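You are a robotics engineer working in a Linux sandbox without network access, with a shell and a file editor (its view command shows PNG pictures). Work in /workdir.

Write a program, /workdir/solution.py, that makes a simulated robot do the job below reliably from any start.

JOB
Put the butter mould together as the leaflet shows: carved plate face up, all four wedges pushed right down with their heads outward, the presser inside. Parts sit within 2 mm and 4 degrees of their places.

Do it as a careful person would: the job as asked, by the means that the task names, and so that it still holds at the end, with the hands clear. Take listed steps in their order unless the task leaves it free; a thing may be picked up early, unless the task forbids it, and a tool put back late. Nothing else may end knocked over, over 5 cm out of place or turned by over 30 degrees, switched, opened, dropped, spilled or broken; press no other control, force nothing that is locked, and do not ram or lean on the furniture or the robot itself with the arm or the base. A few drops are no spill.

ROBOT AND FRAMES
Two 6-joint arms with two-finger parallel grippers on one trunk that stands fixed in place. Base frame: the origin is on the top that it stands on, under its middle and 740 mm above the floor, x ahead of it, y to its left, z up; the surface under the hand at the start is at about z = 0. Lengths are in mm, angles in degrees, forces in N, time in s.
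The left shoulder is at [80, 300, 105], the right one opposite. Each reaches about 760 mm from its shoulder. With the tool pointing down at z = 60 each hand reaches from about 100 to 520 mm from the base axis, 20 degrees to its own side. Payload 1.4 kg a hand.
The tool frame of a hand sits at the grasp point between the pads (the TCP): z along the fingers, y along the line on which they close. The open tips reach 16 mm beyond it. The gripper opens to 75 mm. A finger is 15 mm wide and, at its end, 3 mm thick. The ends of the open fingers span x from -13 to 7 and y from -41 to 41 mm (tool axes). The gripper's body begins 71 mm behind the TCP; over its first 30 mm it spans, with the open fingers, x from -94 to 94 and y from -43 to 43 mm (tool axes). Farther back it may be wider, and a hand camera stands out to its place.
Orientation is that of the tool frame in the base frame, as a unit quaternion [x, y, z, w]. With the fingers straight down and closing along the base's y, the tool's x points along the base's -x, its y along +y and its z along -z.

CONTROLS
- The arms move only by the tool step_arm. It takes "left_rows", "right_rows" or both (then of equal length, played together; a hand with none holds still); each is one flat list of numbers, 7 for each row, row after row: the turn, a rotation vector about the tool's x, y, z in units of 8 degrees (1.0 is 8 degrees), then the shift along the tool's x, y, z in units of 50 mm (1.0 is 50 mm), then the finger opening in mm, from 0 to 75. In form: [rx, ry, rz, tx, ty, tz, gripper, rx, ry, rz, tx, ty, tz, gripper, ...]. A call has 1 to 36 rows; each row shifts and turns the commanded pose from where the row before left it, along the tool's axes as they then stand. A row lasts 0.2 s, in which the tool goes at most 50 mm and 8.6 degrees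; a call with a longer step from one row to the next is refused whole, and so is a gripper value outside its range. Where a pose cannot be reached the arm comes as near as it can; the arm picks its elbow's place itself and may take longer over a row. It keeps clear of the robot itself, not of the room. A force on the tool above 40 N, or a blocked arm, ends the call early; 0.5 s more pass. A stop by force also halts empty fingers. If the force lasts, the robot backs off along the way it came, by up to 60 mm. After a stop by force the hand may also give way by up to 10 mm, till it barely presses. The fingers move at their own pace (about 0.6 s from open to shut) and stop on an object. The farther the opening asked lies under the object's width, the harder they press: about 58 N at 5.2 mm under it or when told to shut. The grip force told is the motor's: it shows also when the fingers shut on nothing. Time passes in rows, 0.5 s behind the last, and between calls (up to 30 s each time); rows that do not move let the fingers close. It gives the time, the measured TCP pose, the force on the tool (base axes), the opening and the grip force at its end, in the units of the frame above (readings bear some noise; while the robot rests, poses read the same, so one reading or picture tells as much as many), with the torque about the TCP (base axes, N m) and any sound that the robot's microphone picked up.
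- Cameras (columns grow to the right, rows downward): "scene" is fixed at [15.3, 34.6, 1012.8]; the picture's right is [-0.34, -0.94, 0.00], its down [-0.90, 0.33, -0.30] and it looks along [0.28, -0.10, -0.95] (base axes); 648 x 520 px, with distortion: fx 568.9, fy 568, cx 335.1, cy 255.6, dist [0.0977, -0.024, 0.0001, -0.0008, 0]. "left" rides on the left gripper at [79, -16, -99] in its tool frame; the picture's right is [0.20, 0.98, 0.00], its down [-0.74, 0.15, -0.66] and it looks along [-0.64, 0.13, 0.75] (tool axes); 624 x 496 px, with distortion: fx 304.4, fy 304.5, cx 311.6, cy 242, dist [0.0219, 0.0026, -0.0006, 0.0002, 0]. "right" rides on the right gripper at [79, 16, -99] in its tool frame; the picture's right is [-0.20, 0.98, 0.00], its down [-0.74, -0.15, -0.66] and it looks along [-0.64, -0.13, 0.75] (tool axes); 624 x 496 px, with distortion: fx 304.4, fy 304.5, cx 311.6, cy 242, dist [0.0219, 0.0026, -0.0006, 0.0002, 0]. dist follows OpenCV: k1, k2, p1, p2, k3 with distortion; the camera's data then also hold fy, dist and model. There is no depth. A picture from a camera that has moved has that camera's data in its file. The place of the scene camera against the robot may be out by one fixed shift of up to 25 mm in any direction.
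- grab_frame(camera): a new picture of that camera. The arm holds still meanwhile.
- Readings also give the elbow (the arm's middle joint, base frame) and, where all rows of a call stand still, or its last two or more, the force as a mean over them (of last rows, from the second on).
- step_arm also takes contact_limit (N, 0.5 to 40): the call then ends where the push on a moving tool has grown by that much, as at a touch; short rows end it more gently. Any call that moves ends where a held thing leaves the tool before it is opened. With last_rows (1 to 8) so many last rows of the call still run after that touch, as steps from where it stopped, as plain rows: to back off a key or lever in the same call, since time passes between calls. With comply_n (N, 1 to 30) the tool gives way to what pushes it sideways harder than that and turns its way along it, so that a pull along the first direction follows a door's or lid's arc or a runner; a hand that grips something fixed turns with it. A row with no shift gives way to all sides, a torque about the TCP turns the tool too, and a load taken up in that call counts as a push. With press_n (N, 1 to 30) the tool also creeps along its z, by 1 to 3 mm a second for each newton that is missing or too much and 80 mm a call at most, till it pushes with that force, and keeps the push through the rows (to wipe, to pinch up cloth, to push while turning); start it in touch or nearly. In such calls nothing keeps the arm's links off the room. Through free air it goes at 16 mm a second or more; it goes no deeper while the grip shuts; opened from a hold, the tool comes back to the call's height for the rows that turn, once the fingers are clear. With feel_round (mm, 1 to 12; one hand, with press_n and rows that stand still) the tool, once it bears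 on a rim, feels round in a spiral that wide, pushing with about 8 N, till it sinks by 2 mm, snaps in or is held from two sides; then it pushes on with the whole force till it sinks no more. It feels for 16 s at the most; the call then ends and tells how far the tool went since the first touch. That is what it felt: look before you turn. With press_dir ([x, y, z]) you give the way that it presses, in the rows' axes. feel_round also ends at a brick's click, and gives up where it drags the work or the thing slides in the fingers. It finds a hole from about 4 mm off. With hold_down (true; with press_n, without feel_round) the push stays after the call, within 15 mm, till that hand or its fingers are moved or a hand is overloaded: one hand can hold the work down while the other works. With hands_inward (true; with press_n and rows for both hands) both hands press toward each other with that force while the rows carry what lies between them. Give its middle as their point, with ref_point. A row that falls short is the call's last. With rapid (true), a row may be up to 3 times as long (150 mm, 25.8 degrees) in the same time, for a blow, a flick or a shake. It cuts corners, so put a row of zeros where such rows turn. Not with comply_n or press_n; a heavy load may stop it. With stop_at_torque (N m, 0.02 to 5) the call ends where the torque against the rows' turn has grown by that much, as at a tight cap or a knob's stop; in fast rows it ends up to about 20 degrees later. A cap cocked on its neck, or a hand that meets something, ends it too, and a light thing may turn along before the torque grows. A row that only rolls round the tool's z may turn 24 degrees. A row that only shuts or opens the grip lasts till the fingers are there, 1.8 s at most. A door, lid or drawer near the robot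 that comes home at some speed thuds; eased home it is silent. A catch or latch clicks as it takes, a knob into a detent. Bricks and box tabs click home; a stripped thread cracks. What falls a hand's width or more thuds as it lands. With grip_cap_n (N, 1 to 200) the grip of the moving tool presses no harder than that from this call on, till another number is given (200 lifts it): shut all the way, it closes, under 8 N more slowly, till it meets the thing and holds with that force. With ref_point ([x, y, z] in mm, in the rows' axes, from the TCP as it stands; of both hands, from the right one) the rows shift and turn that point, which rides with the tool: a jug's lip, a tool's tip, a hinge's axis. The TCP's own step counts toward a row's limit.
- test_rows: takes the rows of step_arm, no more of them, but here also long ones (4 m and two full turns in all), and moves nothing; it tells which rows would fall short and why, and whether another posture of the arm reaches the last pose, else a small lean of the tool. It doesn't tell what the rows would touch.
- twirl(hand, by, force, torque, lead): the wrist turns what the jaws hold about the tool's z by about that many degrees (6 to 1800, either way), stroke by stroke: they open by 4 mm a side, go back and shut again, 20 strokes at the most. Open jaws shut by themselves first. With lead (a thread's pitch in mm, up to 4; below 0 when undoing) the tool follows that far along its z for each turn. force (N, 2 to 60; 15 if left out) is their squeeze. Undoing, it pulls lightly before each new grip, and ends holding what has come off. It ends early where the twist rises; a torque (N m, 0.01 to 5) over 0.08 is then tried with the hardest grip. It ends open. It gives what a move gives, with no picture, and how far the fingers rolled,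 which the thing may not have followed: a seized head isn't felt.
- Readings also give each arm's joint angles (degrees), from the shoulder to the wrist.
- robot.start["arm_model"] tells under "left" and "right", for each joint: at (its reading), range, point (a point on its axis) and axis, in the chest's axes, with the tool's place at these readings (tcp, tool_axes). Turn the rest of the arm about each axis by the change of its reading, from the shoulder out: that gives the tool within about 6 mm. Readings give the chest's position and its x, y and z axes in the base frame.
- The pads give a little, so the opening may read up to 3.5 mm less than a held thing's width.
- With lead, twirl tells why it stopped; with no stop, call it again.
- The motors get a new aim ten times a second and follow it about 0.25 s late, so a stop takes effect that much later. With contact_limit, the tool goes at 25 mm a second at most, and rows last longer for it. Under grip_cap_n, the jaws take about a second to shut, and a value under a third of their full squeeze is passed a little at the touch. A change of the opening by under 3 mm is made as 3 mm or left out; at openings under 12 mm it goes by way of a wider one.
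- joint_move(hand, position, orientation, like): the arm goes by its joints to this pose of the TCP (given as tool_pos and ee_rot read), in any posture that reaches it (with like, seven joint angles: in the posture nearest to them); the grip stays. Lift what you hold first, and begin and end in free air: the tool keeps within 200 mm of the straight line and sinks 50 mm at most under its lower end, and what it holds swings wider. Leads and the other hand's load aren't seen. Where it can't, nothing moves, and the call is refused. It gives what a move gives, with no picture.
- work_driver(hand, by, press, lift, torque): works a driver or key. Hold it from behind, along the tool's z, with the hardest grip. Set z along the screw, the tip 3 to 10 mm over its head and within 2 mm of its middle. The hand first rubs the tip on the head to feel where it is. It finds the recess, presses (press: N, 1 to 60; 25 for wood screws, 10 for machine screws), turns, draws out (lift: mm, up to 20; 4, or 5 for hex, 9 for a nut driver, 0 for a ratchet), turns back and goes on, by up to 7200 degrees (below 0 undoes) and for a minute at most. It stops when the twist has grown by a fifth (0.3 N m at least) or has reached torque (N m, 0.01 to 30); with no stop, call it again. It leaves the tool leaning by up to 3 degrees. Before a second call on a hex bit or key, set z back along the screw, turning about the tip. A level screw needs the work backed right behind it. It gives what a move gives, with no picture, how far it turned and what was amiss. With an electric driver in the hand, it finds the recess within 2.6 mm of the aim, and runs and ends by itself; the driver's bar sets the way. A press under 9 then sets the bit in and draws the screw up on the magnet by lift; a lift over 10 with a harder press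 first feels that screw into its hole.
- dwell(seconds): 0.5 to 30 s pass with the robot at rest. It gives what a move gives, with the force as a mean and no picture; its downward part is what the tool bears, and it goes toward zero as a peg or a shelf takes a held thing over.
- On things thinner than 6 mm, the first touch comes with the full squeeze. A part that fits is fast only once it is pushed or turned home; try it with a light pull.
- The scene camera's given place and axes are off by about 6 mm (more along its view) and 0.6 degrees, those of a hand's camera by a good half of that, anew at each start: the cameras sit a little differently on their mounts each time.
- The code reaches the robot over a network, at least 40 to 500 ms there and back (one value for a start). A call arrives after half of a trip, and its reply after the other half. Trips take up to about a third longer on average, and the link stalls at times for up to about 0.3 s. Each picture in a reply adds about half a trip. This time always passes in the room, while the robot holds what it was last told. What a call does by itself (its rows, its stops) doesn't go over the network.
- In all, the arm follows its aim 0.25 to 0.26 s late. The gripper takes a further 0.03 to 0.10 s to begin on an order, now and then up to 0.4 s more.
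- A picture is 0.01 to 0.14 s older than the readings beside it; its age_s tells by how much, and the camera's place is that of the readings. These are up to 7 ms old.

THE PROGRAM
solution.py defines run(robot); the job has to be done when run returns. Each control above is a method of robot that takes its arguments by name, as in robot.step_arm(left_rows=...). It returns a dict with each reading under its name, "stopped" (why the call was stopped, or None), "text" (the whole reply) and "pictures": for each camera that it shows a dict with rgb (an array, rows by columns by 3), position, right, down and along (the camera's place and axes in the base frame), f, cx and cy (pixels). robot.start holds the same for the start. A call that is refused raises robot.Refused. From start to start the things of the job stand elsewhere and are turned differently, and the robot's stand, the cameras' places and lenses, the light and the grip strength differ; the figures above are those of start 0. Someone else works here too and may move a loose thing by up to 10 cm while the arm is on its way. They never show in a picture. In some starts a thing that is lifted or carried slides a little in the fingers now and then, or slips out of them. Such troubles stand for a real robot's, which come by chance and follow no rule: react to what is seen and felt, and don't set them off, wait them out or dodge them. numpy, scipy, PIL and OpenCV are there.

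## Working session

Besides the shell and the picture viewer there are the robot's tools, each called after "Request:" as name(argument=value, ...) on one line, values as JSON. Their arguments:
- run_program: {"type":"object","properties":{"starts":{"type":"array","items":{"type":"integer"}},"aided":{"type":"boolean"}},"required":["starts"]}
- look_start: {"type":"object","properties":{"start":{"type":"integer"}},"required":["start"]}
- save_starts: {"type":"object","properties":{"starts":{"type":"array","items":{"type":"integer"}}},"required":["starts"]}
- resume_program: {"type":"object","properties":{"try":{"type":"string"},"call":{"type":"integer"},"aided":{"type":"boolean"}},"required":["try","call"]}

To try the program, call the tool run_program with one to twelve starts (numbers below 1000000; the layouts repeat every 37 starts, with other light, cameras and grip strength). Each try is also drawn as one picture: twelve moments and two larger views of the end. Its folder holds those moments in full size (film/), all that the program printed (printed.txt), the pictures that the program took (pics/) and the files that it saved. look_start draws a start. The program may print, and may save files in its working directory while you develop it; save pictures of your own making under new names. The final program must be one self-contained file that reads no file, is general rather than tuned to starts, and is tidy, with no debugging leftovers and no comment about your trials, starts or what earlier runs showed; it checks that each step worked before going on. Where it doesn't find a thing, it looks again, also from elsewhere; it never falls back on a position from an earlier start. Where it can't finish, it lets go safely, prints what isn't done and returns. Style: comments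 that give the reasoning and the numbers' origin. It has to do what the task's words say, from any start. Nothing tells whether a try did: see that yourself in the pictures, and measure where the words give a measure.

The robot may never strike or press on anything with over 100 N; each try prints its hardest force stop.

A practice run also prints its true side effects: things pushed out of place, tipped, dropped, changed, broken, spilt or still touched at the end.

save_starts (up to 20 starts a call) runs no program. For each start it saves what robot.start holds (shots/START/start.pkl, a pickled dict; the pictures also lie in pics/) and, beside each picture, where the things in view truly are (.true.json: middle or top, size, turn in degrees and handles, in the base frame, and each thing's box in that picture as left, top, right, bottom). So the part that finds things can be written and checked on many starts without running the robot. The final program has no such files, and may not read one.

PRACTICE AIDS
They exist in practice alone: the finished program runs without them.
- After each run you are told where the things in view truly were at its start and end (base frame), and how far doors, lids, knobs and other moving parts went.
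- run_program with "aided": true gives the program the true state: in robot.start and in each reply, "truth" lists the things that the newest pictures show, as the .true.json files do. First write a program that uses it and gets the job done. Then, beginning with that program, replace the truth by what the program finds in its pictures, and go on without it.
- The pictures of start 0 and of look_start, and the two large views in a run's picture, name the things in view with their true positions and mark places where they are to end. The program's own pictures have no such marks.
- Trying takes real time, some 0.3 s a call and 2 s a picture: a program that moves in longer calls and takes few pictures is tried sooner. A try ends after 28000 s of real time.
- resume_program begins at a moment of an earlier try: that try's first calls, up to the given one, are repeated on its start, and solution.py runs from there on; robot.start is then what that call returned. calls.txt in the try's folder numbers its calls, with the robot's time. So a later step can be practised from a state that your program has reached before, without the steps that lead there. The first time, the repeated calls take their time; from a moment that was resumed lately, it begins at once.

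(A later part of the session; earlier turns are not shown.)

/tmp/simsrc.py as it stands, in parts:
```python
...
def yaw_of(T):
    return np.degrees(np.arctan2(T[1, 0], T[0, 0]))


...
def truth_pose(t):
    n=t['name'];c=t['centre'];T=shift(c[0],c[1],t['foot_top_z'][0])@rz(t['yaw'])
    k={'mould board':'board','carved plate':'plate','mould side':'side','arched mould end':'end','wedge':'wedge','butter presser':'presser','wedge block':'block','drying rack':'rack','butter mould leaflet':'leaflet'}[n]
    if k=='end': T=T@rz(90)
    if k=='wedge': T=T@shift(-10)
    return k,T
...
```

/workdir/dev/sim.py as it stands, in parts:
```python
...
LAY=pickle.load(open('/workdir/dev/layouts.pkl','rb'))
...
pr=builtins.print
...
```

```bash
cd /workdir; cat dev/src/80_job.py; cat dev/debug.py; cat dev/build.py
```

```text
# ---------------------------------------------------------------------------
# Handling one part
# ---------------------------------------------------------------------------

# The doubt about a part's pose between the pads just after the grip (mm, degrees).
IN_HAND = np.array([0.8, 0.5, 0.6, 1.0, 0.8, 0.8])
# How far a seated part can lie off its place, by the play of its joint.
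PLAY = np.array([0.6, 0.6, 0.15, 0.4, 0.3, 0.4])
PRESS = 4.0  # mm beyond a touch; the soft arm then presses with about 1 N for each


def watch(bench, hand, *things):
    """Looks, and breaks off if one of these things is not where it should be."""
    verdicts = bench.look(hand)
    for thing in filter(None, things):
        if not thing.known or verdicts.get(thing) is False and thing.root is thing:
            raise Setback(f"the {thing.kind} is not where it was")
    return verdicts


def approach(bench, hand, part, grip):
    """Brings the hand down to a pose on a part, looking on the way."""
    planned = part.pose()
    hand.opening = grip.opening
    bench.go_above(hand, planned @ grip.pose)
    # At 34 mm the fingertips are still over the part, at 5 mm they are round it.
    for height in (34, 5):
        watch(bench, hand, part)
        if norm((part.pose() - planned)[:3, 3]) > 25:
            raise Setback(f"the {part.kind} has been moved")
        hand.sink(part.pose() @ grip.pose, height, settle=height == 5)
    watch(bench, hand, part)
    hand.move(part.pose() @ grip.pose, speed=CREEP, shaking=True)


def grasp(bench, plan):
    hand, part, grip = plan.hand, plan.part, plan.grip
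    approach(bench, hand, part, grip)
    error = vector_of(inv(hand.pose()) @ part.pose() @ grip.pose)
    hand.grip(0)
    # The pads give, so the opening reads up to 3.5 mm less than the part is wide.
    if not -4 < hand.gap - grip.width < 2.5:
        hand.grip(grip.opening)
        raise Setback(f"the fingers missed the {part.kind}")
    # The pads centre the part and square it up; only its error along them remains.
    bench.put(part, hand, pose_of(error * [1, 0, 1, 0, 1, 0]) @ inv(grip.pose), IN_HAND)
    hand.load, hand.load_gap, part.seat = part, hand.gap, None


def take(bench, plan):
    hand, part, holder = plan.hand, plan.part, plan.part.parent
    grasp(bench, plan)
    start = eased = hand.pose()
    if part.kind == "wedge" and holder:
        # A wedge that is drawn along one wall of its slot can jam there and lift the block.
        mouth = part.pose() @ shift(5, 0, 24)
        eased = mouth @ ry(-2) @ inv(mouth) @ start
    hand.move(eased, shift(z=LIFT[part.kind]) @ eased, speed=2 * CREEP, shaking=True)
    if holder:
        bench.belief.loosen(holder, flat(1.5, 0.7))
    watch(bench, hand, part)


def size_up(bench, hand, holder, tool):
    """Where the load will hide the holder, looks at that from a little way off first."""
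    over = bench.way_up(hand, tool)[-1]
    best, most, points = None, 2 * bench.sight(hand, over, holder), bench.moving_points(hand)
    for angle in range(0, 360, 30) if most < 700 else ():
        q, room = hand.joints(shift(*apply(rz(angle), (120, 0, 0))) @ hand.pose(q=over))
        if room > 2 and in_free_air(apply(hand.pose(q=q), points)):
            most, best = max((most, best), (bench.sight(hand, q, holder), q), key=lambda option: option[0])
    if best is not None:
        bench.park(bench.other(hand))
        bench.cross(hand, best, settle=True)
        watch(bench, hand, holder)


def bring(bench, plan):
    """Takes the held part to its seat's gate, looking and correcting till it is there within a millimetre."""
    hand, seat = plan.hand, plan.seat
    planned = seat.frame()
    if seat.holder:
        size_up(bench, hand, seat.holder, plan.tool(shift(*seat.hover)))
    bench.go_above(hand, plan.tool(shift(*seat.hover)))
    watch(bench, hand, plan.part, seat.holder)
    if norm((seat.frame() - planned)[:3, 3]) > 25:
        raise Setback("the board has been moved")
    hand.sink(plan.tool(shift(*seat.hover)), 0, settle=True)
    watch(bench, hand, plan.part, seat.holder)
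    for _ in range(3 if seat.holder else 0):
        hand.move(plan.tool(shift(*seat.gate)), settle=True)
        watch(bench, hand, plan.part, seat.holder)
        miss = plan.miss()
        if norm(miss[:2] - seat.gate[:2]) < 1 and abs(miss[2] - seat.gate[2]) < 2 and abs(miss[5]) < 0.6:
            break


def rub(plan, step, reach):
    """Rubs the part to and fro on the rim that it stands on, tipped so that its leading edge can drop in."""
    centre, goals = shift(*plan.pose[:3, 3]), []
    step = shift(*step[:2], plan.miss()[2] - PRESS)
    # A wedge has millimetres of play along its mortise, so it need only go across.
    for angle in (90, 270) if plan.part.kind == "wedge" else (90, 270, 0, 180, 90):
        tipped = centre @ rz(angle) @ shift(reach) @ ry(1.5) @ rz(-angle) @ inv(centre)
        goals.append(plan.tool(step @ tipped))
    plan.hand.move(*goals, plan.tool(step), speed=CREEP, shaking=True)


def lower_in(bench, plan):
    """Lowers the part in short steps; where one gains nothing, the part stands on a rim."""
    hand, seat = plan.hand, plan.seat
    # Friction on the rim bends the soft wrist by up to 10 mm before the part slides at all.
    reaches = [4, 7, 10, 13]
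    # Heights are known to about 2 mm, and matter less once the rim is far behind.
    down = seat.last + 2 + seat.rim / 10
    while (height := plan.miss()[2]) > down:
        goal = max(height - (7 if height > seat.rim - 5 else 15), seat.last or -PRESS)
        step = seat.gate * np.clip(goal / seat.gate[2], 0, 1)
        hand.move(plan.tool(shift(*step[:2], height - 1)), plan.tool(shift(*step[:2], goal)), speed=CREEP, shaking=True)
        if plan.miss()[2] > max(height - 2, down):
            if not reaches:
                raise Setback(f"the {plan.part.kind} does not go in")
            rub(plan, step, reaches.pop(0))
            bench.belief.loosen(seat.holder, flat(1.0, 0.3))
            watch(bench, hand, plan.part, seat.holder)
        if norm(plan.miss()[:2] - step[:2]) > 6:
            raise Setback(f"the {plan.part.kind} has gone down beside its seat")
    middle = feel_for_middle(plan, height + 3) if plan.part.kind == "presser" else (0, 0)
    if not seat.last:
        hand.move(plan.tool(shift(*middle, min(height, 3) - PRESS)), speed=CREEP, shaking=True)


def feel_for_middle(plan, height):
    """Centres the presser between two opposite corners of the mould; it has 3 mm of play and is half hidden."""
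    corners = []
    for sign in BOTH:
        plan.hand.move(plan.tool(shift(7 * sign, 5 * sign, height)), speed=CREEP, shaking=True)
        corners.append(plan.miss()[:2])
    middle = np.mean(corners, 0)
    plan.hand.move(plan.tool(shift(*middle, height)), settle=True)
    return middle


def slide_on(bench, plan):
    """Slides an end over both tenons, and then up to the sides' shoulders."""
    hand, out, centre = plan.hand, np.sign(plan.pose[0, 3]), shift(*plan.pose[:3, 3])

    def push(*steps, pitch=0.0):
        hand.move(*(plan.tool(shift(*step) @ centre @ ry(-pitch) @ inv(centre)) for step in steps),
                  speed=CREEP, shaking=True)
        # The board is loose, and the sides rock in their grooves at a touch.
        bench.belief.loosen(bench.board, flat(2.0, 0.7))
        for side in bench.all("side"):
            bench.belief.loosen(side, np.array([0.3, 0.1, 0.2, 2.5, 0.3, 0.1]))
        watch(bench, hand, plan.part, bench.board)
        return plan.miss()

    # The mortises fit from the board's height to 1.2 mm over it, and a touch tells that height best.
    miss = push((plan.miss()[0], 0, -PRESS))
    level, lag, pitch = miss[2] + 0.6, np.zeros(3), 0.0
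    hand.move(plan.tool(shift(miss[0], 0, level)), settle=True)
    # The tenons' tips meet the end at 40 mm, and at 24 they are through.
    for x in (24, 24, -3, -3, -3, -3):
        if x == 24 and out * miss[0] < 33:
            continue
        goal = np.array([out * x, 0, level])
        miss = push(np.array([miss[0] - out, 0, level]) - lag, goal - lag, pitch=pitch)
        if out * miss[0] < 0.8:
            return
        if out * miss[0] > 36 and lag.any():
            raise Setback("the end does not find the tenons")
        # Friction holds the end back and bends the wrist; the next push makes up for both.
        lag += np.clip(0.6 * (miss[:3] - goal), (-5, -1.5, 0), (5, 1.5, 0))
        pitch = np.clip(pitch + 0.8 * miss[4], -4, 4)


def set_down(bench, plan):
    plan.hand.move(plan.tool(shift(*plan.seat.gate)), settle=True)
    # The arm's errors leave the top's height in doubt by a few millimetres.
    plan.hand.move(plan.tool(shift(z=-PRESS - 2)), speed=CREEP, shaking=True)


def release(bench, plan):
    hand, part, seat = plan.hand, plan.part, plan.seat
    hand.relax()
    hand.load = None
    hand.grip(min(75, hand.load_gap + 14))
    # A wedge drops its last 15 mm, or may stick on the way.
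    doubt = np.array([1.5, 1.5, 2 + seat.last / 3, 1.5, 1.5, 1.5]) if seat.holder else flat(5, 3)
    bench.put(part, seat.holder, plan.pose, doubt)
    hand.follow(bench.way_up(hand, hand.pose()), SLOW)
    hand.grip(75)
    if bench.look(hand, [part]).get(part) is False and part.known:
        part.forget()
    if not part.known:
        raise Setback(f"the {part.kind} is not where it was put")
    miss = plan.miss()
    if seat.holder and (norm(miss[:2]) > 2 + seat.last / 5 or miss[2] > 2 + seat.rim / 10 + seat.last
                        or norm(miss[3:]) > 4):
        return False
    if seat.holder and not seat.last:
        bench.put(part, seat.holder, plan.pose, PLAY)
    part.seat = seat
    return True


def carry(bench, plan):
    if not plan.part.held:
        take(bench, plan)
    bring(bench, plan)
    insert = set_down if not plan.seat.holder else slide_on if plan.part.kind == "end" else lower_in
    for _ in range(3):
        insert(bench, plan)
        if release(bench, plan):
            return
        grasp(bench, plan)
    raise Setback(f"the {plan.part.kind} does not stay in its seat")


def recover(bench, plan):
    """After a setback: draws a held part out of its seat, and lifts the hands."""
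    for hand in bench.hands:
        for _ in range(4):
            try:
                if hand.load:
                    hand.grip(0)   # shows whether the fingers still hold anything
                if plan and plan.part is hand.load and (not plan.seat.holder or plan.seat.holder.known) \
                        and norm(plan.miss()[:3]) < norm(plan.seat.gate):
                    hand.move(*(plan.tool(shift(*step)) for step in (plan.seat.gate, plan.seat.hover)),
                              speed=2 * CREEP, shaking=True)
                hand.follow(bench.way_up(hand, hand.pose()), 2 * SLOW)
                break
            except Setback:
                continue


# ---------------------------------------------------------------------------
# The job
# ---------------------------------------------------------------------------

SPARE_MOVES = 8  # in one step, for detours and for tries that fail


def fill(bench, parts, seats):
    """Puts the parts into the seats, planning afresh after each move."""
    trouble = None
    for spare in range(len(parts) + SPARE_MOVES, -1, -1):
        waiting, plan = [part for part in parts if part.seat not in seats], None
        if not waiting:
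            return
        if not spare:
            raise Setback(trouble or f"the {parts[0].kind} is out of reach")
        try:
            bench.search([bench.board, *waiting])
            plan = next_plan(bench, waiting, [seat for seat in seats if all(seat is not part.seat for part in parts)])
            if plan.part is bench.block and bench.block_home is None:
                bench.block_home = bench.block.pose()
            carry(bench, plan)
        except Setback as reason:
            trouble = str(reason)
            if plan is None:
                raise
            recover(bench, plan)


def push_home(bench, wedge):
    """Pushes a wedge right down with the shut fingertips, harder each time till it is seen to be down."""
    for force in (10, 10, 18, 26):
        try:
            bench.search([bench.board])
            costs = access(bench, wedge, [wedge.pose()], [wedge], PUSHES)
            costs = np.maximum(costs, strain(bench, wedge, [wedge.pose() @ shift(z=-force)], PUSHES))
            h, g = np.unravel_index((costs + [push.cost for push in PUSHES]).argmin(), costs.shape)
            if not np.isfinite(costs[h, g]):
                raise Setback("no hand can push the wedge")
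            hand, plan = bench.hands[h], Plan(0, bench.hands[h], wedge, PUSHES[g], wedge.seat, wedge.seat.poses[0])
            approach(bench, hand, wedge, plan.grip)
            hand.move(bench.board.pose() @ plan.pose @ shift(z=-force) @ plan.grip.pose, speed=CREEP)
            hand.move(shift(z=25) @ hand.pose())
            bench.belief.loosen(wedge, np.array([1, 0.5, 1 + abs(plan.miss()[2]), 1, 1, 1]))
            bench.belief.loosen(bench.board, flat(1.0, 0.3))
            hand.follow(bench.way_up(hand, hand.pose()), 2 * SLOW)
            hand.grip(75)
            if bench.look(hand, [wedge]).get(wedge) is not False and plan.miss()[2] < 1.5:
                return
        except Setback:
            recover(bench, None)
    raise Setback("a wedge does not go right down")


def run(robot):
    bench = Bench(robot)
    try:
        bench.search(bench.things)
        for seats in mould_seats(bench.board):
            parts = bench.all(seats[0].kind)
            fill(bench, parts, seats)
            if seats[0].kind == "wedge":
                for wedge in parts:
                    push_home(bench, wedge)
        if bench.block_home is not None:
            fill(bench, [bench.block], [table_seat(bench.block, bench.block_home)])
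    except Setback as reason:
        print("Not done:", reason)
    for hand in bench.hands:
        bench.park(hand)

# ===== development only =====
import pickle, sys, time, traceback
import warnings; warnings.simplefilter('ignore')
np.set_printoptions(suppress=True, precision=2, linewidth=170)
DBG = dict(n=0, fits=[], log=[], t0=time.time())
def overlay_all(view, fits, z=1.5, gamma=.75):
    im = (255*(np.clip(view.rgb[:,:,::-1],0,255)/255.)**gamma).astype(np.uint8)
    im = cv2.resize(im,None,fx=z,fy=z,interpolation=cv2.INTER_CUBIC)
    for fit in fits:
        e = Edges(view, fit.items, fit._poses, 3)
        if not len(e.pixels): continue
        o,w = edge_peaks(*e.strength(view,3),3); m = (w*np.exp(-.5*(o/.7)**2)).max(1)
        for (u,v),mm,b in zip((e.pixels+.5)*z-.5,m,e.bare):
            cv2.circle(im,(int(u*8),int(v*8)),5,((0,255,0) if b else (255,255,0)) if mm>.15 else (0,0,255),-1,cv2.LINE_AA,3)
    return np.ascontiguousarray(im[::-1,::-1])
_polish = Fit.polish
def polish(self,*a,**k):
    _polish(self,*a,**k); self._poses = self.poses_of(self.x); DBG['fits'].append(self); return self
Fit.polish = polish
_accept = ThingFit.accept
def accept(self):
    self._ok = True; _accept(self)
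ThingFit.accept = accept
_picture = Hand.picture
def picture(self):
    DBG['view'] = _picture(self); return DBG['view']
Hand.picture = picture
def describe(f): return ('' if hasattr(f,'_ok') else 'REJ ')+' '.join('%s %d/%.2f'%(t.kind[:3],c,s/c) for t,i,c,s in zip(f.things,f.items,f.count,f.found) if i.fitted and c)
def record(self, hand, tag, t0):
    n = DBG['n']; DBG['n'] += 1
    print('  %s %d %s call %d (%.1fs) %s'%(tag,n,hand.side[0],DBG.get('calls',0),time.process_time()-t0,' | '.join(describe(f) for f in DBG['fits'][-9:])))
    fits = [f for f in DBG['fits'] if hasattr(f,'_ok')]
    done = {t for f in fits for t,i in zip(f.things,f.items) if i.fitted}
    for f in DBG['fits'][::-1]:
        ts = {t for t,i in zip(f.things,f.items) if i.fitted}
        if not ts & done and (tag=='look' or not fits): fits.append(f); done |= ts
    cv2.imwrite('look%03d.jpg'%n, overlay_all(DBG['view'], fits), [1,80])
    V = self.belief.values
    DBG['log'].append(dict(n=n, side=hand.side, call=DBG.get('calls',0), pic=DBG.get('pic'), q=hand.q.copy(), gap=hand.gap, camera=hand.camera(), mount=V[hand.mount], offsets=V[hand.offsets],
        things=[(t.kind, t.pose(), t.held) for t in self.things if t.known], truth=DBG.get('truth')))
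    DBG['fits'] = []
_look = Bench.look
def look(self, hand, *a, **k):
    DBG['fits'] = []; t0 = time.process_time()
    seen = _look(self, hand, *a, **k); DBG['hand'] = hand
    record(self, hand, 'look', t0); return seen
Bench.look = look
_identify = Bench.identify
def identify(self, *a):
    t0 = time.process_time(); _identify(self, *a); record(self, DBG['hand'], 'IDENT', t0)
Bench.identify = identify
_likely = Bench.likely_places
def likely(self, *a):
    t0 = time.process_time(); p = _likely(self, *a)
    print('   places (%.1fs)'%(time.process_time()-t0), ' '.join('%s %.2f (%d,%d,%d)'%(t.kind[:3],s,*T[:2,3],yaw_of(T)) for s,t,T in p[:8])); return p
Bench.likely_places = likely
_carved = looks_carved
def looks_carved(view, pose):
    points = apply(pose, grid(-42, 42, -22, 22, 11, 11, 2)); size = int(16 * view.focal[0] / norm(pose[:3, 3])) | 1; light = view.rgb.sum(-1)
    darker = light / (cv2.morphologyEx(light, cv2.MORPH_CLOSE, np.ones((size, size))) + 1)
    print('   carved %.2f'%np.mean(sample(darker, view.project(points)[None]) < 0.82)); return _carved(view, pose)
_forget = Thing.forget
def forget(thing): print('FORGET', now(), thing.kind, thing.pose()[:3,3]); _forget(thing)
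Thing.forget = forget
class Spy:
    def __init__(s, robot): s.r = robot; s.start = robot.start; s.Refused = robot.Refused
    def __getattr__(s, name):
        f = getattr(s.r, name)
        def call(**k):
            r = f(**k); DBG['calls'] = DBG.get('calls',0)+1
            if name == 'grab_frame': DBG['pic'] = {a:b for a,b in r['pictures'][k['camera']].items() if a!='rgb'}
            else: DBG['reply'] = r
            if r.get('truth'): DBG['truth'] = r['truth']
            if r.get('stopped'): print('   STOPPED', DBG['calls'], r['stopped'])
            for key in r:
                if 'sound' in key or 'hear' in key: print('   SOUND', DBG['calls'], key, r[key])
            return r
        return call
def truth_pose(t):
    n=t['name'];c=t['centre'];T=shift(c[0],c[1],t['foot_top_z'][0])@rz(t['yaw'])
    k={'mould board':'board','carved plate':'plate','mould side':'side','arched mould end':'end','wedge':'wedge','butter presser':'presser','wedge block':'block','drying rack':'rack','butter mould leaflet':'leaflet'}[n]
    if k=='end': T=T@rz(90)
    if k=='wedge': T=T@shift(-10)
    return k,T
def force(hand): return np.array(DBG['reply'][hand.side+'_wrist_force'])
def truth_survey(bench, truth):
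    P = dict(truth_pose(t) for t in truth)
    for k in ('board','plate','presser','block','rack'): bench.put(bench.all(k)[0], None, P[k], flat(2,1))
def traced(name, before=None, after=None):
    f = globals()[name]
    def g(*a, **k):
        if before: before(*a, **k)
        r = f(*a, **k)
        if after: after(r, *a, **k)
        return r
    globals()[name] = g
def now(): return 'c%d t%.0f'%(DBG.get('calls',0), DBG.get('reply',{}).get('t',0))
def tell_plan(p, bench, *a):
    print('PLAN', now(), p.part.kind, p.hand.side, 'lean %.0f'%np.degrees(np.arccos(-p.grip.pose[2,2])), 'width', p.grip.width, 'from', p.part.pose()[:3,3], 'to', 'board' if p.seat.holder else 'table', p.pose[:3,3], 'cost %.1f'%p.cost)
traced('next_plan', after=tell_plan)
traced('grasp', after=lambda r,b,p: print('  grasped gap %.1f'%p.hand.gap, 'err', vector_of(p.part.values[p.part]@p.grip.pose)))
traced('take', after=lambda r,b,p: print('  lifted', now(), 'err', vector_of(p.part.values[p.part]@p.grip.pose)))
traced('bring', after=lambda r,b,p: print('  brought', now(), p.miss()-np.r_[p.seat.gate,0,0,0], 'inhand', vector_of(p.part.values[p.part]@p.grip.pose)))
traced('rub', before=lambda p,s,r: print('rub', p.part.kind, r, 'z %.1f'%p.miss()[2]), after=lambda _,p,s,r: print('  circled', p.miss(), force(p.hand)))
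for _n in ('lower_in','slide_on','set_down'): traced(_n, after=lambda r,b,p: print('  down', now(), p.miss(), force(p.hand)))
traced('size_up', after=lambda r,b,h,t,tool: print('  sized up', now(), b.sight(h,b.way_up(h,tool)[-1],t)))
traced('recover', before=lambda b,p: print('SETBACK', now(), sys.exc_info()[1]))
traced('push_home', before=lambda b,w: print('PLAN push', now()))
_follow = Hand.follow
DBG['moves'] = []
def follow(self, path, speed=FAST, shaking=False, settle=False):
    q0, d0 = self.q.copy(), self.droop.copy()
    _follow(self, path, speed, shaking, settle)
    DBG['moves'].append(dict(side=self.side, call=DBG['calls'], q0=q0, want=np.array(path[-1]), droop=d0, aim=self.aim.copy(), q=self.q.copy(), settle=settle, shaking=shaking, speed=speed, load=self.load and self.load.kind, who=sys._getframe(1).f_code.co_name+' '+sys._getframe(2).f_code.co_name, force=force(self)))
Hand.follow = follow
_miss = Plan.miss
def miss(self):
    m = _miss(self); who = sys._getframe(1).f_code.co_name
    if who in ('release','push_home','slide_on','lower_in','push','feel_for_middle') and LINES[-1] != '    %s %s'%(who, m): print('    %s %s'%(who, m))
    return m
Plan.miss = miss
_run = run
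_print = print
LINES = []
def print(*a): LINES.append(' '.join(str(x) for x in a))
def run(robot):
    try: _run(Spy(robot))
    except Exception as e: print(' ', traceback.format_exc()); print('CRASH', repr(e))
    finally:
        print('END', now(), 'real %.0f'%(time.time()-DBG['t0']))
        pickle.dump(DBG['log'], open('log.pkl','wb')); pickle.dump(DBG['moves'], open('moves.pkl','wb')); open('debug.txt','w').write('\n'.join(LINES)+'\n')
        _print(' / '.join(l.strip()[:60] for l in LINES if l[:1] != ' ' and not l.startswith('PLAN'))[-330:])
import glob,sys
s=''.join(open(f).read()+'\n' for f in sorted(glob.glob('/workdir/dev/src/*.py'))).rstrip('\n')+'\n'
while '\n\n\n\n' in s: s=s.replace('\n\n\n\n','\n\n\n')
for f in sys.argv[1:]: s+=open('/workdir/dev/'+f+'.py').read()
compile(s,'solution.py','exec')
open('/workdir/solution.py','w').write(s)
```

```bash
cd /workdir; cat dev/feas2.py; cat dev/sim.py; cat dev/ed.py; cat dev/drop.py; cat dev/dry.py
```

```text
import sys; sys.path.insert(0,'/workdir/dev')
from sim import *
LEAF=Solid([prism([(-97,0),(97,0),(0,265)],-210,210)],edges=False)
def do(b,parts,seats,out,S):
    lf=[truth_pose(t)[1]@rz(90) for t in LAY[S] if 'leaf' in t['name']]
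    for k in range(len(parts)+5):
        waiting=[p for p in parts if p.seat not in seats]
        if not waiting: return
        free=[s for s in seats if all(p.seat is not s for p in parts)]
        try: p=next_plan(b,waiting,free)
        except Setback as e: out.append('FAIL(%s)'%e); break
        lean=np.degrees(np.arccos(-p.grip.pose[2,2])); kind=p.part.kind; tag=''
        if lf:
            pts=apply(p.grip.pose,p.hand.points(p.grip.opening)); 
            d=min(LEAF.depth(apply(inv(lf[0])@shift(z=h)@T,pts)).min() for T in [p.part.pose()]+p.seat.way_in(p.pose) for h in (0,60))
            if d<30: tag='!%d'%d
        out.append('%s%s%d%s%s'%(kind[:2].upper() if p.seat.holder is None else kind[0],p.hand.side[0],round(lean),'w' if kind=='wedge' and p.grip.width>10 else '',tag))
        b.put(p.part,p.seat.holder,p.pose,np.zeros(6)); p.part.seat=p.seat
    else: out.append('LOOP')
    for p,s in zip([p for p in parts if p.seat not in seats],[s for s in seats if all(p.seat is not s for p in parts)]): b.put(p,s.holder,s.poses[0],np.zeros(6)); p.seat=s
for S in eval(sys.argv[1]):
    b=Bench(Still(S)); L=list(LAY[S])
    if S==1: L.append(dict(name='drying rack',centre=[761,63,10],yaw=-86,foot_top_z=[0,20]))
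    truth_survey(b,L); out=[]; home=b.block.pose(); t0=time.time()
    for seats in mould_seats(b.board): do(b,b.all(seats[0].kind),seats,out,S)
    if b.block.seat: do(b,[b.block],[table_seat(b.block,home)],out,S)
    pr(S,' '.join(out),'%.0fs'%(time.time()-t0),flush=True)
"""Loads src (+debug helpers) and sets up a bench from a saved layout, no robot."""
import sys,pickle,glob,numpy as np
g={}
src=''.join(open(f).read()+'\n' for f in sorted(glob.glob('/workdir/dev/src/*.py')))
if 'def run(' not in src: src+='def run(robot): pass\n'
open('/tmp/simsrc.py','w').write(src+open('/workdir/dev/debug.py').read())
exec(compile(open('/tmp/simsrc.py').read(),'/tmp/simsrc.py','exec'),globals())
LAY=pickle.load(open('/workdir/dev/layouts.pkl','rb'))
class Still:
    def __init__(s,S): s.start=pickle.load(open(f'/workdir/shots/{S}/start.pkl','rb'))
def bench_for(S):
    b=Bench(Still(S)); truth_survey(b,LAY[S%37]); return b
import builtins, os
pr=builtins.print
def load_run(d):
    """[(log entry, View)] of a run, one for each picture."""
    log=pickle.load(open(d+'/log.pkl','rb')); files=[f for f in sorted(glob.glob(d+'/pics/*.png')) if not os.path.basename(f).startswith('000') and 'scene' not in f]
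    out=[];calls=[]
    for L in log:
        key=(L['side'],tuple(L['pic']['position']))
        if not calls or calls[-1]!=(key,L['call']): calls.append((key,L['call']))
        L['file']=files[len(calls)-1] if len(calls)<=len(files) else None
    return log
def view_of(L): return View(dict(L['pic'],rgb=cv2.imread(L['file'])[:,:,::-1]))
def P(f): return f if f.startswith('/') else '/workdir/dev/'+f if f.startswith('src/') or f=='debug.py' else '/workdir/dev/src/'+f
def sub(f,a,b,n=1):
    f=P(f); s=open(f).read()
    if a not in s: print('NOT FOUND',f,a[:70]); return
    open(f,'w').write(s.replace(a,b,n))
def between(f,a,b,new):
    f=P(f); s=open(f).read()
    if a not in s or (b and b not in s[s.index(a):]): print('NOT FOUND',f,a[:60],'...',b); open('/tmp/unapplied.txt','a').write(new); return
    i=s.index(a); j=s.index(b,i) if b else len(s); open(f,'w').write(s[:i]+new+s[j:])

# ===== drop experiment =====
def snapshot(bench):
    keys = list(bench.belief.slots)
    return dict(values=[bench.values.get(k) for k in keys], cov=bench.belief.covariance.copy(),
        parents=[bench.things.index(t.parent) if t.parent in bench.things else None for t in bench.things],
        seated=[t.seat is not None for t in bench.things], hands=[(h.q.copy(), h.q_seen.copy(), h.gap) for h in bench.hands], start={k:v for k,v in bench.robot.start.items()})
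def drop(bench, plan, rng, n):
    take(bench, plan); hand, part = plan.hand, plan.part
    if 'park' not in DBG: bench.park(bench.other(hand))
    row = rng.choice([1,2,2,3,3,4,4,5,7])
    play0 = Hand.play; got = []
    hand.play = lambda aims, **o: got.extend(aims)
    bench.cross(hand, bench.way_up(hand, plan.tool(shift(*plan.seat.hover)))[-1]); del hand.play
    aims = got[:row+5]; rows = []; hand.load = None
    for k, aim in enumerate(aims):
        step = vector_of(inv(forward(hand.side, hand.aim)) @ forward(hand.side, aim))
        rows += [*step[3:] / 8, *step[:3] / 50, 0 if k < row else hand.load_gap + 5]; hand.aim = aim
    hand.opening = hand.load_gap + 5
    reply = bench.robot.step_arm(**{hand.side + "_rows": [float(x) for x in rows]}); hand.note(reply)
    if reply['stopped']: hand.aim = hand.q.copy()
    T = hand.pose(q=aims[min(row, len(aims)-1)]) @ bench.values[part]
    part.forget(); site = apply(T, part.solid.middle)[:2]
    out = dict(kind=part.kind, index=bench.things.index(part), row=row, release=T, site=site, state=snapshot(bench), pics=[]); used = []
    for k in range(4):
        h = bench.view_point(site, 300, 25, used)
        if not h: break
        reply = bench.robot.grab_frame(camera=h.side); pic = reply['pictures'][h.side]
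        out['pics'].append((h.side, h.gap, pic, reply.get('truth'))); used.append(h.camera())
    pickle.dump(out, open('drop%d.pkl'%n,'wb')); print('DROP', part.kind, row, T[:3,3])
def _run(robot):
    bench = Bench(robot); seed = int(abs(sum(t['centre'][0]*7+t['centre'][1] for t in robot.start['truth']))); rng = np.random.default_rng(seed)
    bench.search(bench.things); steps = mould_seats(bench.board); n = 0
    k = rng.integers(4); order = [1,1,2,2]
    for i in range(k+1):
        seats = steps[order[i]]; parts = bench.all(seats[0].kind)
        plan = next_plan(bench, [p for p in parts if not p.seat], [s for s in seats if all(s is not p.seat for p in parts)])
        if i < k: carry(bench, plan)
        else: drop(bench, plan, rng, 0)
    for n, kind in enumerate(('wedge', 'presser' if seed % 2 else 'plate'), 1):
        try:
            parts = bench.all(kind); seats = [s for s in steps if s[0].kind == kind][0]
            plan = next_plan(bench, parts, seats)
            if plan.part.kind == 'block':
                c = taking(bench, parts[1]); plan = cheapest(bench, parts[1], table_seat(parts[1], shift(300, 0)), c[None])
            drop(bench, plan, rng, n)
        except Setback as e: print('SKIP', kind, e); recover(bench, None)
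"""Runs solution.py on an ideal robot without pictures: catches typos and reach errors."""
import sys,pickle,os,numpy as np
from scipy.spatial.transform import Rotation
os.makedirs('/tmp/dry',exist_ok=True)
g={};exec(compile(open('/workdir/solution.py').read(),'/workdir/solution.py','exec'),g)
S=int(sys.argv[1]);start=pickle.load(open(f'/workdir/shots/{S}/start.pkl','rb'));start['truth']=pickle.load(open('/workdir/dev/layouts.pkl','rb'))[S%37]
os.chdir('/tmp/dry')
class Rb:
    class Refused(Exception): pass
    def __init__(s):
        s.start=start;s.r={k:v for k,v in start.items() if k not in('pictures','truth')};s.r['stopped']=None;s.T={};s.n=0
        for sd in('left','right'):
            T=g['shift'](*start[sd+'_tool_pos']);T[:3,:3]=Rotation.from_quat(start[sd+'_ee_rot']).as_matrix();s.T[sd]=T
        s.M={sd:g['inv'](s.T[sd])@g['View'](start['pictures'][sd]).given for sd in s.T}
    def step_arm(s,**k):
        for sd in s.T:
            for r in np.reshape(k.get(sd+'_rows',[]),(-1,7)):
                assert np.linalg.norm(r[:3])*8<=8.6 and np.linalg.norm(r[3:6])<=1,r
                s.T[sd]=s.T[sd]@g['pose_of'](np.r_[r[3:6]*50,r[:3]*8]);s.r[sd+'_finger_gap']=r[6] or Rb.w;s.r['t']+=.2
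                assert g['inverse'](sd,s.T[sd])[1]>-.5,g['inverse'](sd,s.T[sd])
            s.r[sd+'_tool_pos']=list(s.T[sd][:3,3]);s.r[sd+'_ee_rot']=list(Rotation.from_matrix(s.T[sd][:3,:3]).as_quat())
        return dict(s.r)
    def dwell(s,seconds): return dict(s.r)
    def grab_frame(s,camera):
        p=dict(start['pictures'][camera]);C=s.T[camera]@s.M[camera];p.update(rgb=p['rgb']*0,position=C[:3,3],right=C[:3,0],down=C[:3,1],along=C[:3,2])
        return {'pictures':{camera:p},'stopped':None}

def search(self,wanted):
    if not self.board.known: g['truth_survey'](self,start['truth'])
g['Bench'].search=search
def look(self,hand,doubtful=(),view=None): return {}
g['Bench'].look=look
_grasp=g['grasp']
def grasp(b,p):
    Rb.w=p.grip.width; _grasp(b,p)
g['grasp']=grasp
Rb.w=0
r=Rb();g['run'](r);print('t',r.r['t'])
```

```bash
cd /workdir; python3 dev/build.py debug; grep -v '^ ' runs/017_start6/debug.txt | tail -30; tail -30 runs/018_start23/debug.txt
```

```text
PLAN c16 t55 plate right lean 10 width 56 from [ 224.42 -198.13    0.  ] to board [ 0.  0. 16.] cost 2.1
FORGET c20 t64 plate [ 223.71 -199.54    0.  ]
SETBACK c20 t64 the plate is not where it was
PLAN c26 t78 plate right lean 10 width 56 from [ 285.81 -179.08    0.  ] to board [ 0.  0. 16.] cost 1.9
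PLAN c52 t122 side left lean 30 width 15 from [421.65 220.31   8.05] to board [ 0.  36.5 11. ] cost 4.4
PLAN c84 t180 side right lean 45 width 15 from [371.81 237.69   8.05] to board [  0.  -36.5  11. ] cost 6.9
PLAN c113 t233 end left lean 25 width 14 from [469.29 203.07   8.23] to board [77.  0. 16.] cost 3.6
Not done: no hand can move the end
END c145 t300 real 384
         ~~~~^^^^^^^^^^^^
  File "solution.py", line 1915, in _run
    bench.search(bench.things); steps = mould_seats(bench.board); n = 0
    ~~~~~~~~~~~~^^^^^^^^^^^^^^
  File "solution.py", line 1170, in search
    self.identify(lead, root.solid.radius, slant + 25)
    ~~~~~~~~~~~~~^^^^^^^^^^^^^^^^^^^^^^^^^^^^^^^^^^^^^
  File "solution.py", line 1800, in identify
    t0 = time.process_time(); _identify(self, *a); record(self, DBG['hand'], 'IDENT', t0)
                              ~~~~~~~~~^^^^^^^^^^
  File "solution.py", line 1131, in identify
    hand = self.view_point(point, 210 + 1.4 * size, slant)
  File "solution.py", line 1105, in view_point
    self.cross(hand, q, settle=True)
    ~~~~~~~~~~^^^^^^^^^^^^^^^^^^^^^^
  File "solution.py", line 1237, in cross
    hand.follow(np.vstack([up, *legs]), settle=settle)
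    ~~~~~~~~~~~^^^^^^^^^^^^^^^^^^^^^^^^^^^^^^^^^^^^^^^
  File "solution.py", line 1863, in follow
    _follow(self, path, speed, shaking, settle)
    ~~~~~~~^^^^^^^^^^^^^^^^^^^^^^^^^^^^^^^^^^^^
  File "solution.py", line 851, in follow
    self.play(np.clip(aims, LOWEST + 0.3, HIGHEST - 0.3))
    ~~~~~~~~~^^^^^^^^^^^^^^^^^^^^^^^^^^^^^^^^^^^^^^^^^^^^
  File "solution.py", line 827, in play
    raise Setback(reply["stopped"] or short[0])
<run_path>.Setback: left hand out of reach, approached as far as the arm can

CRASH Setback('left hand out of reach, approached as far as the arm can')
END c29 t99 real 106
```

```bash
cd /workdir; (time python3 dev/feas2.py "range(0,19)") > /tmp/f1.txt 2>&1 & (python3 dev/feas2.py "range(19,37)") > /tmp/f2.txt 2>&1; wait; cat /tmp/f1.txt /tmp/f2.txt; tail -5 runs/018_start23/calls.txt | cut -c1-600
```

```text
0 pr5 sl15 sl30 el10 er45 wr0 wr20 wr5 wr35 pr20 2s
1 pl10 FAIL(no hand can move the side) FAIL(no hand can move the end) wr15 wl45w BLr0 wl5 BLr0 wl45w pl30 BLr0 15s
2 pl10 sl5 sl5 el5 el5 wr15 wr15 wl30 wl40 pr40 3s
3 pl5 sl5 sl5 el5 el5 wr30 wr35 BLr25 wl10 wl15 pr40 BLr25 5s
4 pr0 sl10 sl15 el5 er55 wr5 wr20 wr15 wr5 pr15 4s
5 pl0 sl10 sl10 el10 el5 wl30 wl20 wl35 BLl20 wl5 pl20 BLl25 4s
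6 pr10 sl30 sr45 el20 ENl15 er15 wr15 wr25 BLr5 wl30 wl30 pr30 BLr5 7s
7 pl5 sl5 sl5 el5 el10 wr15 wr30 wl45 BLr5!14 wl15 pr45 BLr5!14 5s
8 pl10 sl5 sl15 el15 el20 wr10 wr15 wr45 BLr5 wl45w pr35 BLr5 5s
9 pl5 sl5 sl5 el5 el5 wl25 wr30 wr10 wl40 pr35 3s
10 pl5 sl0 sl0 el5 el10 wr30 wr30 wl40 wl45 pr45 2s
11 pl5 sl5 sl5 el5 el5 wl45 wl45w wr50w BLr0!27 wl10 pr35 BLr0!27 6s
12 pl5 sl10 sl10 el5 el0 wl35 wl45 BLr10 wl10 wl10 pl30 BLr15 5s
13 pr5 sl5 sl5 el5 el0 wr45w wl45 wl60w BLl45 wl5 pr30 BLl45 6s
14 pr20 sl10 sl15 el5 er50 wr30 wr25 wr10 BLr5 wl15 pr20 BLr5 7s
15 pr5 sl10 sl25 el10 er55 wr20 wr0 wr5 wr25 pr15 4s
16 FAIL(no hand can move the plate) sl5 sl5 el10 el15 wr5 wr5 wr15 wr15 pr15 7s
17 pl5 sl5 sl5 el5 FAIL(no hand can move the end) wl35 wl40 BLr0 wl10 wl10 pr45 BLr0 9s
18 pr5 sl0 sl5 el10 el10 wr10 wr10 wr15 BLr5 wl5 pr15 BLr5 6s

real	1m49.295s
user	1m47.121s
sys	0m1.552s
19 pr5 sl5 sl15 el10 el15 wr5 wr5 wr15 wr15 pr15 5s
20 pl5 sl5 sl10 el5 el5 wr25 wl30 wr35 wl40 pr35 3s
21 pr5 sl10 sl15 el5 er45 wr5 wr5 wr5 wr15 pr15 3s
22 pr0 sl5 sl5 el15 el45 wr5 wr10 wr5 wr25 pr15 5s
23 pr5 sl5 sl10 el10 el10 wr10 wr10 wr20 wr25 pr15 4s
24 pr5 sl5 sl10 el10 el15 wr10 wr10 wr20 wr25 pr15 4s
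25 pr5 sl10 sl15 el10 el30 wr5 wr25 wr0 wr35 pr20 3s
26 pr5 sl5 sl10 el10 el20 wr10 wr10 wr15 wr25 pr15 4s
27 pr5 sl5 sl10 el15 el10 wr30 wr45w wr35 BLr0 wr15 pr15 BLr0 7s
28 pl5 sl5 sl5 el5 el15 wr15 wr30 BLr10 wl15 wl25 pr40 BLr10 5s
29 pr5 sl5 sl0 el10 el15 wr15 wr15 wr10 wr45w pr15 3s
30 pl40 sl15 sl40 el15 el50 wr5 wr25 wr45 BLr0 wl25 pr35 BLr0 5s
31 pr10 sl5 sl10 el5 el15 wr15 wr15 BLr0 wl10 wl15 pr25 BLr0 7s
32 pr5 sl5 sl10 el5 el35 wr10 wr15 wr20 wr45w pr20 3s
33 pr40 sl5 sl10 el0 er45 wr10 wr5 wr15 wr15 pr15 4s
34 pr5 sl5 sl10 el5 el20 wr0 wr0 wr45w BLr0!20 wr15 pr15 BLr0!20 6s
35 pr5 sl15 sl25 el10 er40 wr5 wr5 wr20 wr35 pr20 3s
36 pl5 sl5 sl5 el5 el5 wr10 wl30 wr30 wl35 pr30 3s
25 80.5 s step_arm
26 87.3 s step_arm
27 87.4 s grab_frame
28 93.5 s step_arm
29 99.4 s step_arm
```

```bash
cd /workdir; cat > /tmp/a.py <<'E'
import sys; sys.path.insert(0,'/workdir/dev')
from sim import *
for S in range(37):
    P=dict(truth_pose(t) for t in LAY[S])
    pr(S,' '.join('%s(%d,%d,%d)'%(k[:3],*P[k][:2,3],yaw_of(P[k])) for k in ('board','plate','rack','block','presser','leaflet') if k in P))
ims=[cv2.imread(glob.glob(f'/workdir/shots/{S}/pics/*scene.png')[0]) for S in (1,6,16,17)]
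cv2.imwrite('/workdir/v/m.jpg',np.vstack([np.hstack(ims[:2]),np.hstack(ims[2:])]))
E
python3 /tmp/a.py
```

```text
0 boa(394,-61,-89) pla(241,-296,-157) rac(381,212,-14) blo(411,-350,-73) pre(484,-521,-156) lea(670,-96,-92)
1 boa(455,48,84) pla(212,-32,-171) blo(235,-181,-156) pre(212,174,-119) lea(575,-252,-167)
2 boa(294,173,78) pla(320,-100,-93) rac(248,460,-9) blo(440,-110,-82) pre(255,-327,-121)
3 boa(302,185,29) pla(238,-60,55) rac(280,477,11) blo(537,-122,-108) pre(393,-288,93)
4 boa(309,-60,-29) pla(362,-331,-110) rac(367,258,-3) blo(470,-325,-76) pre(332,-494,171) lea(643,-90,-91)
5 boa(247,363,-98) pla(389,123,-123) rac(240,665,-11) blo(525,100,-65) pre(327,-60,31) lea(610,429,-83)
6 boa(462,-60,88) pla(224,-198,-85) rac(436,219,-18) blo(459,-340,-126) pre(194,-342,-172) lea(679,0,-92)
7 boa(298,170,-142) pla(292,-83,62) rac(317,487,-17) blo(459,-131,-89) pre(264,-331,163) lea(627,93,-97)
8 boa(415,50,-114) pla(215,-141,-65) rac(436,363,-31) blo(430,-223,-71) pre(325,-423,-121) lea(668,-14,-88)
9 boa(294,143,26) pla(193,-85,152) rac(314,419,0) blo(437,-94,-68) pre(307,-282,155)
10 boa(343,200,-115) pla(292,-90,-175) rac(271,477,6) blo(448,-138,-80) pre(512,-321,-148)
11 boa(282,167,-4) pla(225,-64,-124) rac(297,395,10) blo(421,-154,-88) pre(252,-345,-177) lea(584,26,-91)
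12 boa(369,207,158) pla(335,-5,-100) rac(287,540,-29) blo(495,-23,-88) pre(326,-168,-3) lea(678,257,-91)
13 boa(296,118,-11) pla(352,-127,-73) rac(231,435,-18) blo(522,-94,-66) pre(352,-357,-175)
14 boa(362,-19,-22) pla(219,-227,25) rac(310,289,-28) blo(517,-332,-79) pre(352,-441,-154) lea(663,30,-88)
15 boa(337,-77,-96) pla(299,-353,159) rac(402,237,-18) blo(479,-371,-87) pre(289,-562,107) lea(651,-53,-82)
16 boa(251,-38,-131) pla(174,-305,-101) rac(367,267,28) blo(396,-350,-81) pre(340,-494,-168) lea(583,-75,-81)
17 boa(305,200,-26) pla(299,-36,-89) rac(398,489,32) blo(445,-136,-64) pre(304,-333,115) lea(634,75,-86)
18 boa(254,-39,20) pla(266,-297,-121) rac(329,220,-23) blo(449,-277,-112) pre(330,-498,-81) lea(673,27,-89)
19 boa(270,-61,24) pla(244,-292,100) rac(408,225,-22) blo(359,-292,-75) pre(315,-540,130) lea(587,-150,-102)
20 boa(361,124,-1) pla(258,-43,-95) rac(286,466,-24) blo(417,-111,-91) pre(257,-299,52)
21 boa(290,-67,-79) pla(288,-305,-39) rac(331,265,-33) blo(481,-262,-105) pre(376,-460,-100) lea(677,-22,-84)
22 boa(218,-11,-20) pla(255,-300,-108) rac(351,238,2) blo(401,-264,-94) pre(302,-465,74) lea(641,-162,-75)
23 boa(307,-21,-149) pla(358,-344,-93) rac(386,232,-7) blo(445,-263,-87) pre(154,-437,-150) lea(689,-50,-88)
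24 boa(310,-30,34) pla(242,-280,-119) rac(421,281,25) blo(428,-268,-89) pre(267,-467,-18) lea(627,-121,-94)
25 boa(360,-29,-163) pla(305,-288,-117) rac(299,332,33) blo(482,-284,-58) pre(371,-477,55) lea(655,61,-90)
26 boa(304,-23,14) pla(332,-222,-79) rac(316,246,-22) blo(426,-225,-98) pre(312,-415,-109) lea(603,-87,-99)
27 boa(269,-55,-156) pla(380,-288,-159) rac(394,257,-3) blo(511,-277,-92) pre(380,-471,138) lea(676,-13,-86)
28 boa(379,124,-164) pla(187,-74,157) rac(320,354,5) blo(457,-86,-116) pre(325,-316,-65) lea(667,165,-90)
29 boa(267,-24,29) pla(339,-234,-101) rac(417,325,-31) blo(479,-203,-99) pre(433,-429,142) lea(655,3,-94)
30 boa(468,22,-89) pla(210,-89,42) rac(430,295,-14) blo(428,-249,-75) pre(227,-395,141) lea(690,-1,-92)
31 boa(347,64,-99) pla(270,-171,-148) rac(272,333,-21) blo(474,-144,-87) pre(372,-374,-178) lea(652,-73,-84)
32 boa(351,-1,0) pla(285,-233,-71) rac(257,213,-16) blo(413,-197,-95) pre(480,-485,-42) lea(635,-72,-82)
33 boa(290,-20,-31) pla(187,-263,-124) rac(368,221,-21) blo(385,-309,-79) pre(279,-527,-31) lea(581,-134,-84)
34 boa(260,-23,-3) pla(248,-265,-100) rac(338,288,20) blo(401,-247,-124) pre(456,-387,16) lea(586,31,-92)
35 boa(388,-50,93) pla(296,-329,106) rac(309,223,-11) blo(442,-317,-93) pre(427,-505,35) lea(640,-26,-85)
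36 boa(259,147,24) pla(264,-90,50) rac(294,375,-36) blo(421,-114,-77) pre(284,-310,-24) lea(608,44,-89)
```

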